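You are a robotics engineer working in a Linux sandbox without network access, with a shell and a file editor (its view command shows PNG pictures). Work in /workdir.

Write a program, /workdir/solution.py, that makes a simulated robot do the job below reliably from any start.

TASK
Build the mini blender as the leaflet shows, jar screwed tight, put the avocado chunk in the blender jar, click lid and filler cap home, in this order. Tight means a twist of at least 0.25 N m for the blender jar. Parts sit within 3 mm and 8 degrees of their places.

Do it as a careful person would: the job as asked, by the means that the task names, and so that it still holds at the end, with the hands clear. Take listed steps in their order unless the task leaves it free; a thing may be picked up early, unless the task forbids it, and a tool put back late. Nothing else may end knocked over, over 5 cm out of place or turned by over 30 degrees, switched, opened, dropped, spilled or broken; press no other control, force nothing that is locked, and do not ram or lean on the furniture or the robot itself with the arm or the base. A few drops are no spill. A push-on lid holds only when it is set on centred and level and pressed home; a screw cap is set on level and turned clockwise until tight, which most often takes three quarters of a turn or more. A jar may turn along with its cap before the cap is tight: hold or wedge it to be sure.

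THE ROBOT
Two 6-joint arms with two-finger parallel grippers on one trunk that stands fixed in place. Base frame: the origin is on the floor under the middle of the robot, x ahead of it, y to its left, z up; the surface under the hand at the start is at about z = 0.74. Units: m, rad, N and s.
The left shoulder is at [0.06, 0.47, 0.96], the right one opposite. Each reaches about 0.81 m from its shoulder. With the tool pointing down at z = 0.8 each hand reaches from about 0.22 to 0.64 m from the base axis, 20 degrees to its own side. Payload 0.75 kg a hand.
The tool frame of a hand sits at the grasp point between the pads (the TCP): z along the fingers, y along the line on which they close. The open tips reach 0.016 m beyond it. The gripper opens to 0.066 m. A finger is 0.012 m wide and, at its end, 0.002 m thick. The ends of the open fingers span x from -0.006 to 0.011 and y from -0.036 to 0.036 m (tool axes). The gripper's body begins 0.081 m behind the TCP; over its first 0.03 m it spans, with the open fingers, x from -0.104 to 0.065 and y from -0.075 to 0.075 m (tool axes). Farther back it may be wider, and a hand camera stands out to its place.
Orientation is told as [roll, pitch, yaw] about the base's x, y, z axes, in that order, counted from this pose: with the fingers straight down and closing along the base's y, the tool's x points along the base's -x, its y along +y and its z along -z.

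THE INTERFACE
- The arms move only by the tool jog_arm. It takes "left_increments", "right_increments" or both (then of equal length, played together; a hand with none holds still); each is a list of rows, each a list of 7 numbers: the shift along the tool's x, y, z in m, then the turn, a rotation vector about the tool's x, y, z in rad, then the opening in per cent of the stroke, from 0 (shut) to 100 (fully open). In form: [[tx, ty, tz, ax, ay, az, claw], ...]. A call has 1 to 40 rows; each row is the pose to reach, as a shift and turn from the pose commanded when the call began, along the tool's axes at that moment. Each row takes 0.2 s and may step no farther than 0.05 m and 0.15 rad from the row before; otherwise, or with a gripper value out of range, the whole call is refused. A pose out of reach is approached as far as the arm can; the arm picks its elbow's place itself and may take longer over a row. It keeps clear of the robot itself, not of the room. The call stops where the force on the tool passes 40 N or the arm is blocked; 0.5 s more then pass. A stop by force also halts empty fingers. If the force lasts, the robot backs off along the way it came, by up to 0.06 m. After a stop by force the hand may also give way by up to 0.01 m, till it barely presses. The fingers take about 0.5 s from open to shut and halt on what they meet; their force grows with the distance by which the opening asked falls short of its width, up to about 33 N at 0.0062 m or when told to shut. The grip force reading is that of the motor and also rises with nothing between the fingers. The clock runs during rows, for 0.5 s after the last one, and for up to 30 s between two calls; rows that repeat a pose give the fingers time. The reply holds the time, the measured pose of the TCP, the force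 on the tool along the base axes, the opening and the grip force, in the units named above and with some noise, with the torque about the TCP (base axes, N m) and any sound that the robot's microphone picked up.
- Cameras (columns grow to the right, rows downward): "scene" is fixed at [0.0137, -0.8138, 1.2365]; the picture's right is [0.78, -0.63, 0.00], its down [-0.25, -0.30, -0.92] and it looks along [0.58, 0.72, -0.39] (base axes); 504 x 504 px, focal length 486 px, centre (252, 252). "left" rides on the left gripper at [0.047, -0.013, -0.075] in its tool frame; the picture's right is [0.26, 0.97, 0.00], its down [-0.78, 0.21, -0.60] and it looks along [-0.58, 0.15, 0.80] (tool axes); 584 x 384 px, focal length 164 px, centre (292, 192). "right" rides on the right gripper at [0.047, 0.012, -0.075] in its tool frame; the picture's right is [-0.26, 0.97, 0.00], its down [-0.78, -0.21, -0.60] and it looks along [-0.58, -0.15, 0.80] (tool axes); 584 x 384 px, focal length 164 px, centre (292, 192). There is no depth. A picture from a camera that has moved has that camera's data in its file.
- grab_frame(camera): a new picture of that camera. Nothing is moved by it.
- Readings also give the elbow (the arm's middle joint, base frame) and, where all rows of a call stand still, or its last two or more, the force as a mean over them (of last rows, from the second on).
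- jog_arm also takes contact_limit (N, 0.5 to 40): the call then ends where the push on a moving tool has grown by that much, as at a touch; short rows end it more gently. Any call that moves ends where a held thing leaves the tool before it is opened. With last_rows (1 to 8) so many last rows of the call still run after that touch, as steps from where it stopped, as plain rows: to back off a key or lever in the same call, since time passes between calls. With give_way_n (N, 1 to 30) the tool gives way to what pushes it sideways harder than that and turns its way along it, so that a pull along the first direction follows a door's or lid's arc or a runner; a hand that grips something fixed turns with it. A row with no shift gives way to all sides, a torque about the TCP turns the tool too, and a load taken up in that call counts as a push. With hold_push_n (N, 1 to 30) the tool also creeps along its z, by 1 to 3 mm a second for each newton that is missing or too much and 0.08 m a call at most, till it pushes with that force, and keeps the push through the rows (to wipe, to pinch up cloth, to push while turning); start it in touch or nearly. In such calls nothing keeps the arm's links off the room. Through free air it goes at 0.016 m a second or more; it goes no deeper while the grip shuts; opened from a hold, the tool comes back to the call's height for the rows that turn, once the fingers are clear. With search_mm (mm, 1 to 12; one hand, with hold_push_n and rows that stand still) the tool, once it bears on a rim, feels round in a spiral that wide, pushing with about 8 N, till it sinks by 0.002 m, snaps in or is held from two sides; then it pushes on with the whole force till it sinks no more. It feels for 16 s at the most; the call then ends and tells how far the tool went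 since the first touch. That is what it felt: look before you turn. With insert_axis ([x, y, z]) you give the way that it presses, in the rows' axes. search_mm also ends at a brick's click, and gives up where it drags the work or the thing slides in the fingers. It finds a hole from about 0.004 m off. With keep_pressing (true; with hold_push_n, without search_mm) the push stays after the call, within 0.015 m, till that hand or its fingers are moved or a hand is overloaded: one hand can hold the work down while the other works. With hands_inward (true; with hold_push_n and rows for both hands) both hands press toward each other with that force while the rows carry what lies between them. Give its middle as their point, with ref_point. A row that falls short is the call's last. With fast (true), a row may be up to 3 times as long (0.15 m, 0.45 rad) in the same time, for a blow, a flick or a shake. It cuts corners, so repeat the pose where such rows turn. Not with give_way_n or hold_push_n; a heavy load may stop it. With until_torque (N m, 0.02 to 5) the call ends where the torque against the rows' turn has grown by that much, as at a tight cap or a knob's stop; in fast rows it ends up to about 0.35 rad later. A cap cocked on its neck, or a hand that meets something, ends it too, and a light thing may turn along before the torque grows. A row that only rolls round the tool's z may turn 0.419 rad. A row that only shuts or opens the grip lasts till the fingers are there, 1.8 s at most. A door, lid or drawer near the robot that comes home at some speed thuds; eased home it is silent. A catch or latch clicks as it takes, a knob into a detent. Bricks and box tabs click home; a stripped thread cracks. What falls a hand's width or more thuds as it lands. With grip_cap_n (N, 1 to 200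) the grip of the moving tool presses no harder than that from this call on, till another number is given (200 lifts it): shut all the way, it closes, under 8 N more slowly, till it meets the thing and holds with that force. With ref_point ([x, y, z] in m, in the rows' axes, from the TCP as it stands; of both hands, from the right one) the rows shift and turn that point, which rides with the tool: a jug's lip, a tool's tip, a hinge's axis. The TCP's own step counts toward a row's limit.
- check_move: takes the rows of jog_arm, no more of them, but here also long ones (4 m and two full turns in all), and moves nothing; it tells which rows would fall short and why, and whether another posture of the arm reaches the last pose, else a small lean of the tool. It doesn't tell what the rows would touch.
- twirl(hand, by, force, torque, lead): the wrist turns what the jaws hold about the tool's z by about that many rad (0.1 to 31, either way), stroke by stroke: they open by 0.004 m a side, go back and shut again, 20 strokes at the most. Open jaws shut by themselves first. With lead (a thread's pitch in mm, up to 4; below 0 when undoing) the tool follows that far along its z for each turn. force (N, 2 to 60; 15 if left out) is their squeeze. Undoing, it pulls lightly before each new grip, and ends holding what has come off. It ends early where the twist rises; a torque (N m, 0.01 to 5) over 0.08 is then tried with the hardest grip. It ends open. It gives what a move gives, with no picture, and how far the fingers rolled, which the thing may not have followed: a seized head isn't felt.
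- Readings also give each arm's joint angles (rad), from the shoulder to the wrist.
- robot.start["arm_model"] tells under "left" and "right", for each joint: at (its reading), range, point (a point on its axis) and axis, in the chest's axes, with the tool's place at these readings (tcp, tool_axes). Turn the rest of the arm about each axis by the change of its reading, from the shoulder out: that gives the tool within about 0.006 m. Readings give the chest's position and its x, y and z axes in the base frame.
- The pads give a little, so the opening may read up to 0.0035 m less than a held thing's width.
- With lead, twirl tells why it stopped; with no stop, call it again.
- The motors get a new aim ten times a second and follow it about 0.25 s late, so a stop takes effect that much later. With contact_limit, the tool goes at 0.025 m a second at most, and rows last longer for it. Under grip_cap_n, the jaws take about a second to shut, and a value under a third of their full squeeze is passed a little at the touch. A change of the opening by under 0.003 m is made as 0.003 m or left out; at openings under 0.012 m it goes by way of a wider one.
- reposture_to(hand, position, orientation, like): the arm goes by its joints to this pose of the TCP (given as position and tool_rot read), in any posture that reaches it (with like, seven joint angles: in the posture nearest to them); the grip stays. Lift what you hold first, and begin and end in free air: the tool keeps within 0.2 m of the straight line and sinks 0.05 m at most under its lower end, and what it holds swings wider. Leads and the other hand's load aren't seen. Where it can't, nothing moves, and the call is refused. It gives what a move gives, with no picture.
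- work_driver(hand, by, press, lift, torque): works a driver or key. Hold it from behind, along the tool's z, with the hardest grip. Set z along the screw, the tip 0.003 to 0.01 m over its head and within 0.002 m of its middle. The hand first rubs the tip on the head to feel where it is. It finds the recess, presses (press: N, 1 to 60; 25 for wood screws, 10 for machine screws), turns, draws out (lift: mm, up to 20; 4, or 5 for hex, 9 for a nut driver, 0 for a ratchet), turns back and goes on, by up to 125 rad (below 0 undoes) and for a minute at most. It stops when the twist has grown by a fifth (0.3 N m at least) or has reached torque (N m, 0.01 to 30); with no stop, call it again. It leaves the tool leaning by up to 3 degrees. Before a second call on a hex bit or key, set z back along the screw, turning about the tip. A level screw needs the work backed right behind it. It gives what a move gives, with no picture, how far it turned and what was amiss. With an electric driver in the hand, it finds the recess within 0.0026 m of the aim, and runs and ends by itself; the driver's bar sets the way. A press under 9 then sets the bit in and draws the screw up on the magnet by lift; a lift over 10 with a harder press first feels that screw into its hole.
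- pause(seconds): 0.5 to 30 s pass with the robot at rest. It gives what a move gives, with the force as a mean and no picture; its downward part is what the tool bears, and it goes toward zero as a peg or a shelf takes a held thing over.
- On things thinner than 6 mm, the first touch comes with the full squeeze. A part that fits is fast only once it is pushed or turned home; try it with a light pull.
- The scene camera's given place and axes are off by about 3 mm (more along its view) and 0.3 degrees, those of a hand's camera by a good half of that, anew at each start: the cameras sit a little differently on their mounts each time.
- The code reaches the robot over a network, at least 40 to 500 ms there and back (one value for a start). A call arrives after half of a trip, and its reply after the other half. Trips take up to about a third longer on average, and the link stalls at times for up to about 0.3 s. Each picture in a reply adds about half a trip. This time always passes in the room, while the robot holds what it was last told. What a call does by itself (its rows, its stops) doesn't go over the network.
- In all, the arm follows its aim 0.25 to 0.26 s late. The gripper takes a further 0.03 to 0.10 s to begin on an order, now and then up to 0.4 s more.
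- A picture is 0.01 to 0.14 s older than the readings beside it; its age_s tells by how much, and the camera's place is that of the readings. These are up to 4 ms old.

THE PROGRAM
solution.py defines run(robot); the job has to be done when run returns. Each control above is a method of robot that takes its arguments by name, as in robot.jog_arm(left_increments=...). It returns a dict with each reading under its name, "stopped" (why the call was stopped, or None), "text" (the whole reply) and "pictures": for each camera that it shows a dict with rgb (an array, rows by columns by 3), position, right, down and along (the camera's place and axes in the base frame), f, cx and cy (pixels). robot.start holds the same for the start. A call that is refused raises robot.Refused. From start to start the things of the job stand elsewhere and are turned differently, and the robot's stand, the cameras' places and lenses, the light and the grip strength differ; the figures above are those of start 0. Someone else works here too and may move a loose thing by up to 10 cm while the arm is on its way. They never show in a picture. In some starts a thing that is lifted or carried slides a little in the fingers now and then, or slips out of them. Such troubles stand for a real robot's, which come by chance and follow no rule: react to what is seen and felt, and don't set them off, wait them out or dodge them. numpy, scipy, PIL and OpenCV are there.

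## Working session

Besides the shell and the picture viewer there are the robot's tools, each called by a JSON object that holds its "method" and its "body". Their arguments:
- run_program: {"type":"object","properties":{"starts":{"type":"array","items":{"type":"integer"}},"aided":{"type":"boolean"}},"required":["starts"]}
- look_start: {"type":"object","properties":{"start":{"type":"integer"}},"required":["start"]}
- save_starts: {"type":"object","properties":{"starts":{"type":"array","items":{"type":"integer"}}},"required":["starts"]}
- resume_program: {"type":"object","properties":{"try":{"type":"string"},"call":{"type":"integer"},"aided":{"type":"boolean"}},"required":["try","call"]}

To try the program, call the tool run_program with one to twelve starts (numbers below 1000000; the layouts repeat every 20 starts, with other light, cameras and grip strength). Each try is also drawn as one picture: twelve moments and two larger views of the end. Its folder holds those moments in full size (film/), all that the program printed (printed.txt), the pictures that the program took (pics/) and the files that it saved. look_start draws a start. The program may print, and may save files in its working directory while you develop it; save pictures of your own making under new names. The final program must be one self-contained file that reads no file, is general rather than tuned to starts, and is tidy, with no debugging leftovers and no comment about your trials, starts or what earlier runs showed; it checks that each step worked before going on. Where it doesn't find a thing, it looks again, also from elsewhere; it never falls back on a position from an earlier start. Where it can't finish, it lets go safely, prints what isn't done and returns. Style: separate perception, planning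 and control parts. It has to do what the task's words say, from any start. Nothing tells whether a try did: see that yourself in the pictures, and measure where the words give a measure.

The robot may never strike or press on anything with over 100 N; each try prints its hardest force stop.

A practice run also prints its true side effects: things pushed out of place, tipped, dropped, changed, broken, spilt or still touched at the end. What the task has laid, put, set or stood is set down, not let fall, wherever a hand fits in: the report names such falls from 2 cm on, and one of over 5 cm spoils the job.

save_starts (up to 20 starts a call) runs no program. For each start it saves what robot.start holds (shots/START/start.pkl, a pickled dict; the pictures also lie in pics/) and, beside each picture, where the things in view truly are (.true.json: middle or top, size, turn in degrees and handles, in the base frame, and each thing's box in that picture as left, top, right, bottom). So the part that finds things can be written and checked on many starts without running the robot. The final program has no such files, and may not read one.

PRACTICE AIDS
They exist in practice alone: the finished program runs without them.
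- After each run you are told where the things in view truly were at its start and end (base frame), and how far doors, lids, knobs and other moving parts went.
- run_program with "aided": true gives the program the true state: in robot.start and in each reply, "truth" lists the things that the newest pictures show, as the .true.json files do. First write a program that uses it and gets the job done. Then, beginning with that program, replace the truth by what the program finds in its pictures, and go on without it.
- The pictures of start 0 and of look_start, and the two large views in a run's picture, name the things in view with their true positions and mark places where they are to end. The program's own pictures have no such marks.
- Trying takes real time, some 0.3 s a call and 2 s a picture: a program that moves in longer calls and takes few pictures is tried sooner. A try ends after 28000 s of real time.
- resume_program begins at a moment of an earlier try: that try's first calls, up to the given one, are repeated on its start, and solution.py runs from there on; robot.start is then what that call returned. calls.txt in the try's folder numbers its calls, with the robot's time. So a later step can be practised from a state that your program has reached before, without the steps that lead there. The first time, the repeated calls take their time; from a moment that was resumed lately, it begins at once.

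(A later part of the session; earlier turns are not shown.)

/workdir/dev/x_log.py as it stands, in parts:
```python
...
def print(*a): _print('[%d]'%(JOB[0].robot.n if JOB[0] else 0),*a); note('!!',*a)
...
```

View /tmp/ends.png

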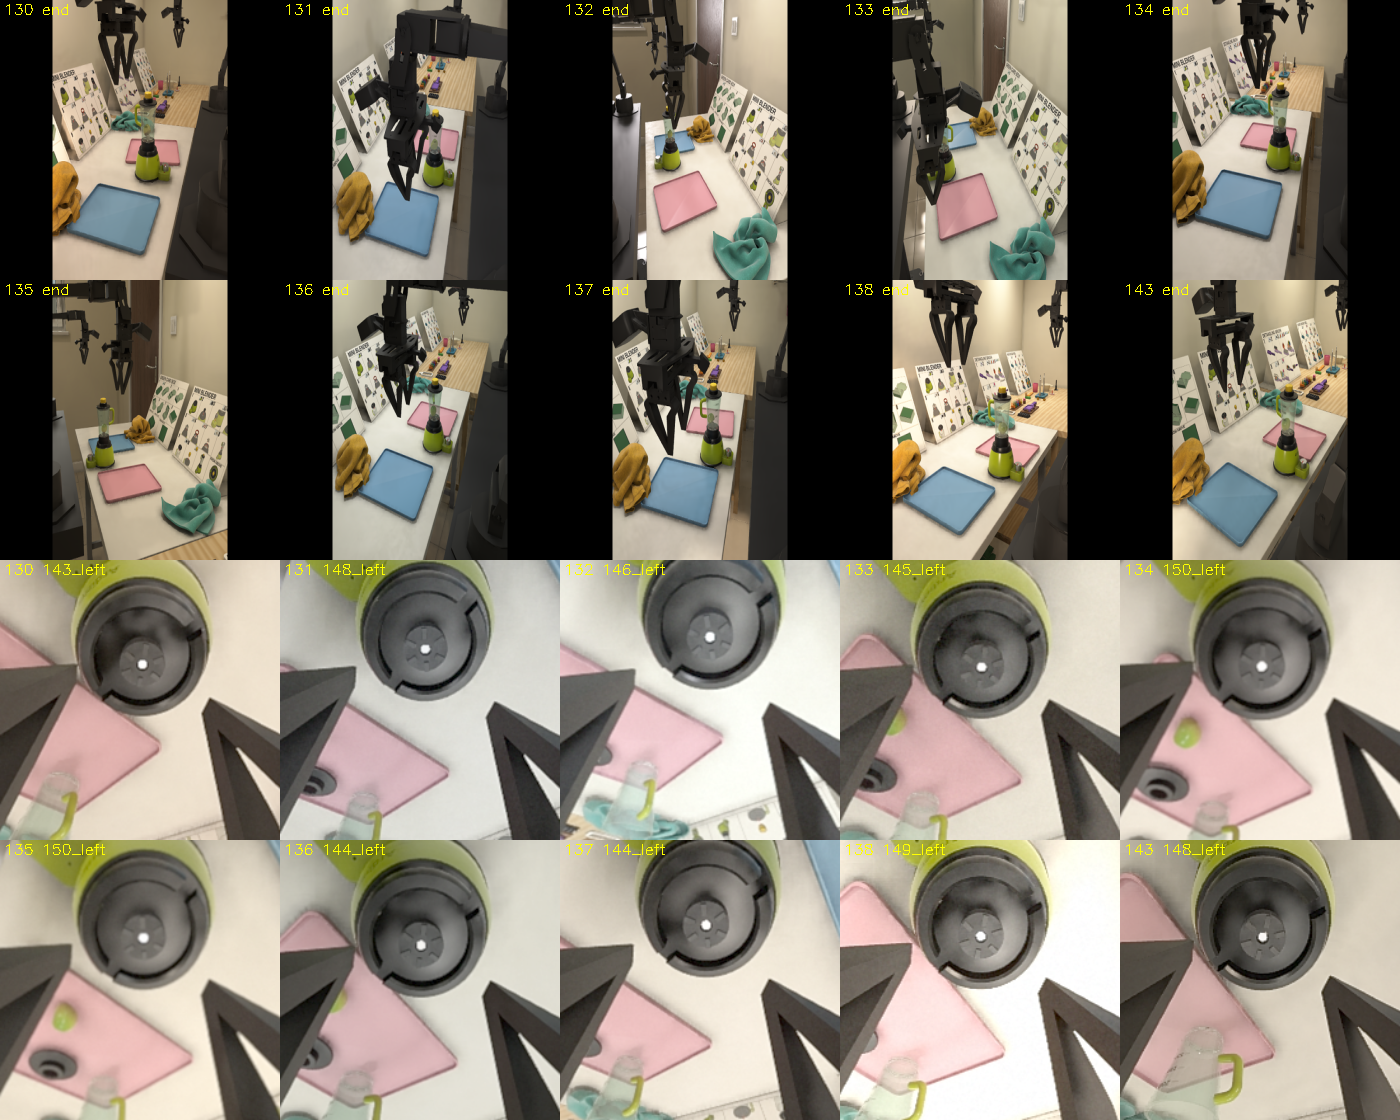

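View /tmp/a.png

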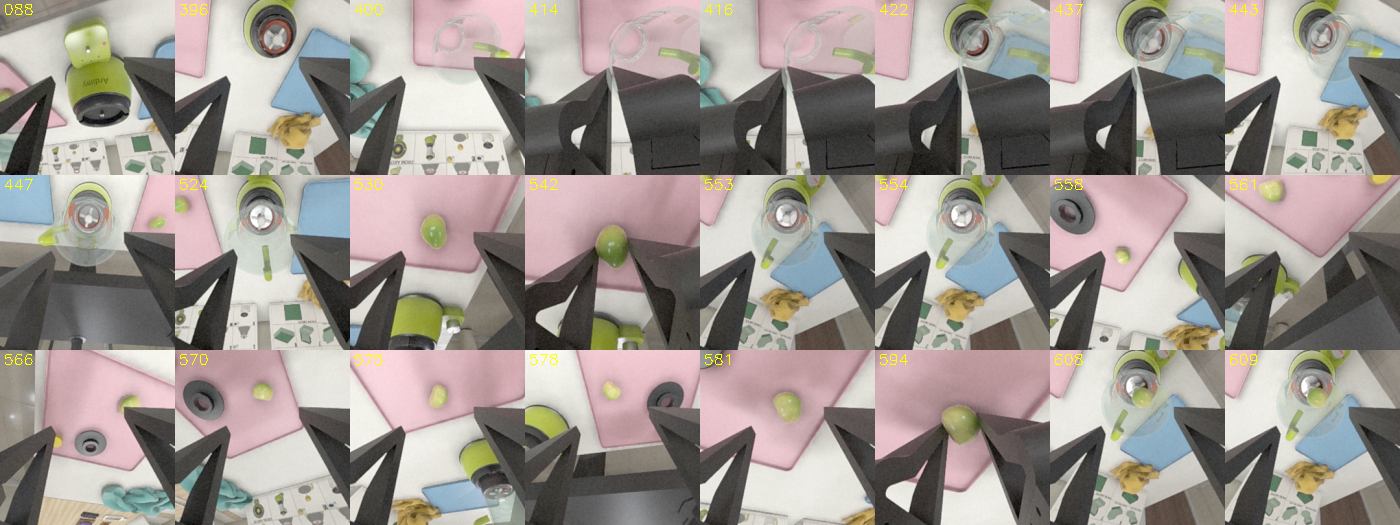

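```bash
cd /workdir && cmp solution.py backup/final_d.py && echo same_as_final_d && wc solution.py && python3 -c "import ast;ast.parse(open('solution.py').read());print('parses')" && grep -nE "truth|open\(|pickle|imread|imwrite|np\.load|np\.save" solution.py; ls; ls -d */ | head -50
```

```text
same_as_final_d
  2464  14500 116497 solution.py
parses
backup
dev
pics
runs
shots
solution.py
src
start0
backup/
dev/
pics/
runs/
shots/
src/
start0/
```

```bash
cd /workdir && grep -nE "#" solution.py | head -120
```

```text
23:TIP = np.array([2.9, 0.0, 16.0]) * MM  # the middle of the fingertips, in the tool's axes
39:# ======================================================================================
40:# Geometry
41:# ======================================================================================
204:# ======================================================================================
205:# Control
206:# ======================================================================================
209:JOINT_STIFFNESS = np.array([45.0, 280.0, 260.0, 15.0, 80.0, 10.0])  # N m per rad
210:SAG = 2.45e-3  # rad per N m of the arm's weight
211:FRICTION = 1.85e-3  # rad per N m of the arm's weight
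212:PLAIN_FRICTION = np.array([2.0, 0.0, 0.0, 1.5, 2.5, 2.5]) * 1e-3  # rad
232:        self.load = None  # the range of the opening while the hand holds something
446:# ======================================================================================
447:# Perception: pictures, outlines and fitting
448:# ======================================================================================
450:# Colour weights whose sum is higher on a thing of that tone than on what surrounds it.
457:# Convex pieces that cover the finger on the tool's +y side when it is shut (mm, tool axes).
964:# ======================================================================================
965:# Perception: what the things look like (mm; each stands on the origin of its own frame)
966:# ======================================================================================
1093:# ======================================================================================
1094:# Perception: the work place
1095:# ======================================================================================
1155:        self.fitted = {}  # the seats of the things on the base
1156:        self.sitting = {}  # where on its seat each was last seen
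1157:        self.lost = set()  # things that are not where they were
1415:# ======================================================================================
1416:# Planning: grasps and room for the hand
1417:# ======================================================================================
1421:RAIL_X = 0.165  # a low hand has to keep ahead of the robot's own frame
1423:CLUTTER = 0.06  # how high the hand's body stays over whatever lies behind the trays
1424:STEEPEST_LEAN = 52 * DEG  # of a hand that works near the table
1439:# The fingers' rail, the camera, the bracket behind the hand and the wrist, in the tool's axes.
1521:    reach = 4 * MM  # how far the fingertips pass the point that they hold
1522:    run_in = 0.0  # how far the fingers come in along the thing's axis, once they are down
1523:    slack = 1.8 * MM  # by how much the opening may exceed the width when nothing else is caught
1524:    rocking = 90 * DEG  # the lean from which it comes to stand when it is let go
1586:    WALL = 34.8 * MM  # the radius of the wall's middle at the rim
1604:            if outward[1] < np.cos(50 * DEG) and hand[1, 0] > -0.58:  # the fingers neither meet nor hide the handle
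1700:TIGHT_SEAT = 98 * MM  # how high the jar's foot is once it is screwed down
1712:        slants = np.abs(np.array(hands)[:, 2, 1])  # of the line on which the fingers close
1754:    for tray in bench.trays[1:] if model is JAR else bench.trays:  # glass hardly shows on the blue tray
1830:    nearest = max(bench.trays[0][0, 3] - TRAY_HALF[0] + 50 * MM, NEAREST_BASE_X)  # the table reaches as far as the tray
1865:# ======================================================================================
1866:# The job
1867:# ======================================================================================
1869:# Offsets from a tray's middle (y away from the robot's middle), rolls and tilts (degrees) of the first looks.
1875:SEEN = 0.3  # the share of its outline that has to show for a thing to count as seen
1878:TIGHT = 0.5  # N m
1879:GLASS_SHIFT = 1.0 * MM  # the jar in the hand is this much nearer to the camera's side than it looks
1880:# Shifts to try on a seat, outward from the arm and across.
1937:        self.busy = None  # the arm that is not parked
1939:        self.wanted = None  # the loose thing that the present step is after
1941:    # ---- getting about
1973:    # ---- finding things
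2107:    # ---- handling things
2202:        aside = target()[:3, 1] * (1, 1, 0) * (0.07 if part.model is LID else 0.0)  # the lid would hide the jar
2289:    # ---- the steps
```

```bash
cd /workdir && ls runs | tail -14; for d in $(ls -d runs/*059* 2>/dev/null); do echo "== $d"; ls $d | head -14; done; for f in $(find runs -path '*059*' -name printed.txt | sort); do echo "== $f"; cat $f; done
```

```text
058_start112
058_start118
058_start123
058_start126
059_start130
059_start131
059_start132
059_start133
059_start134
059_start135
059_start136
059_start137
059_start138
059_start143
== runs/059_start130
calls.txt
film
film.png
pics
printed.txt
solution.py
== runs/059_start131
calls.txt
film
film.png
pics
printed.txt
solution.py
== runs/059_start132
calls.txt
film
film.png
pics
printed.txt
solution.py
== runs/059_start133
calls.txt
film
film.png
pics
printed.txt
solution.py
== runs/059_start134
calls.txt
film
film.png
pics
printed.txt
solution.py
== runs/059_start135
calls.txt
film
film.png
pics
printed.txt
solution.py
== runs/059_start136
calls.txt
film
film.png
pics
printed.txt
solution.py
== runs/059_start137
calls.txt
film
film.png
pics
printed.txt
solution.py
== runs/059_start138
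calls.txt
film
film.png
pics
printed.txt
solution.py
== runs/059_start143
calls.txt
film
film.png
pics
printed.txt
solution.py
== runs/059_start130/printed.txt
Fit the blender jar: it slid in the fingers.
The job is done.
== runs/059_start131/printed.txt
Put the avocado chunk in: it slipped out of the fingers.
Put the avocado chunk in: it slipped out of the fingers.
The job is done.
== runs/059_start132/printed.txt
The job is done.
== runs/059_start133/printed.txt
The job is done.
== runs/059_start134/printed.txt
The job is done.
== runs/059_start135/printed.txt
The job is done.
== runs/059_start136/printed.txt
The job is done.
== runs/059_start137/printed.txt
The job is done.
== runs/059_start138/printed.txt
The job is done.
== runs/059_start143/printed.txt
The job is done.
```

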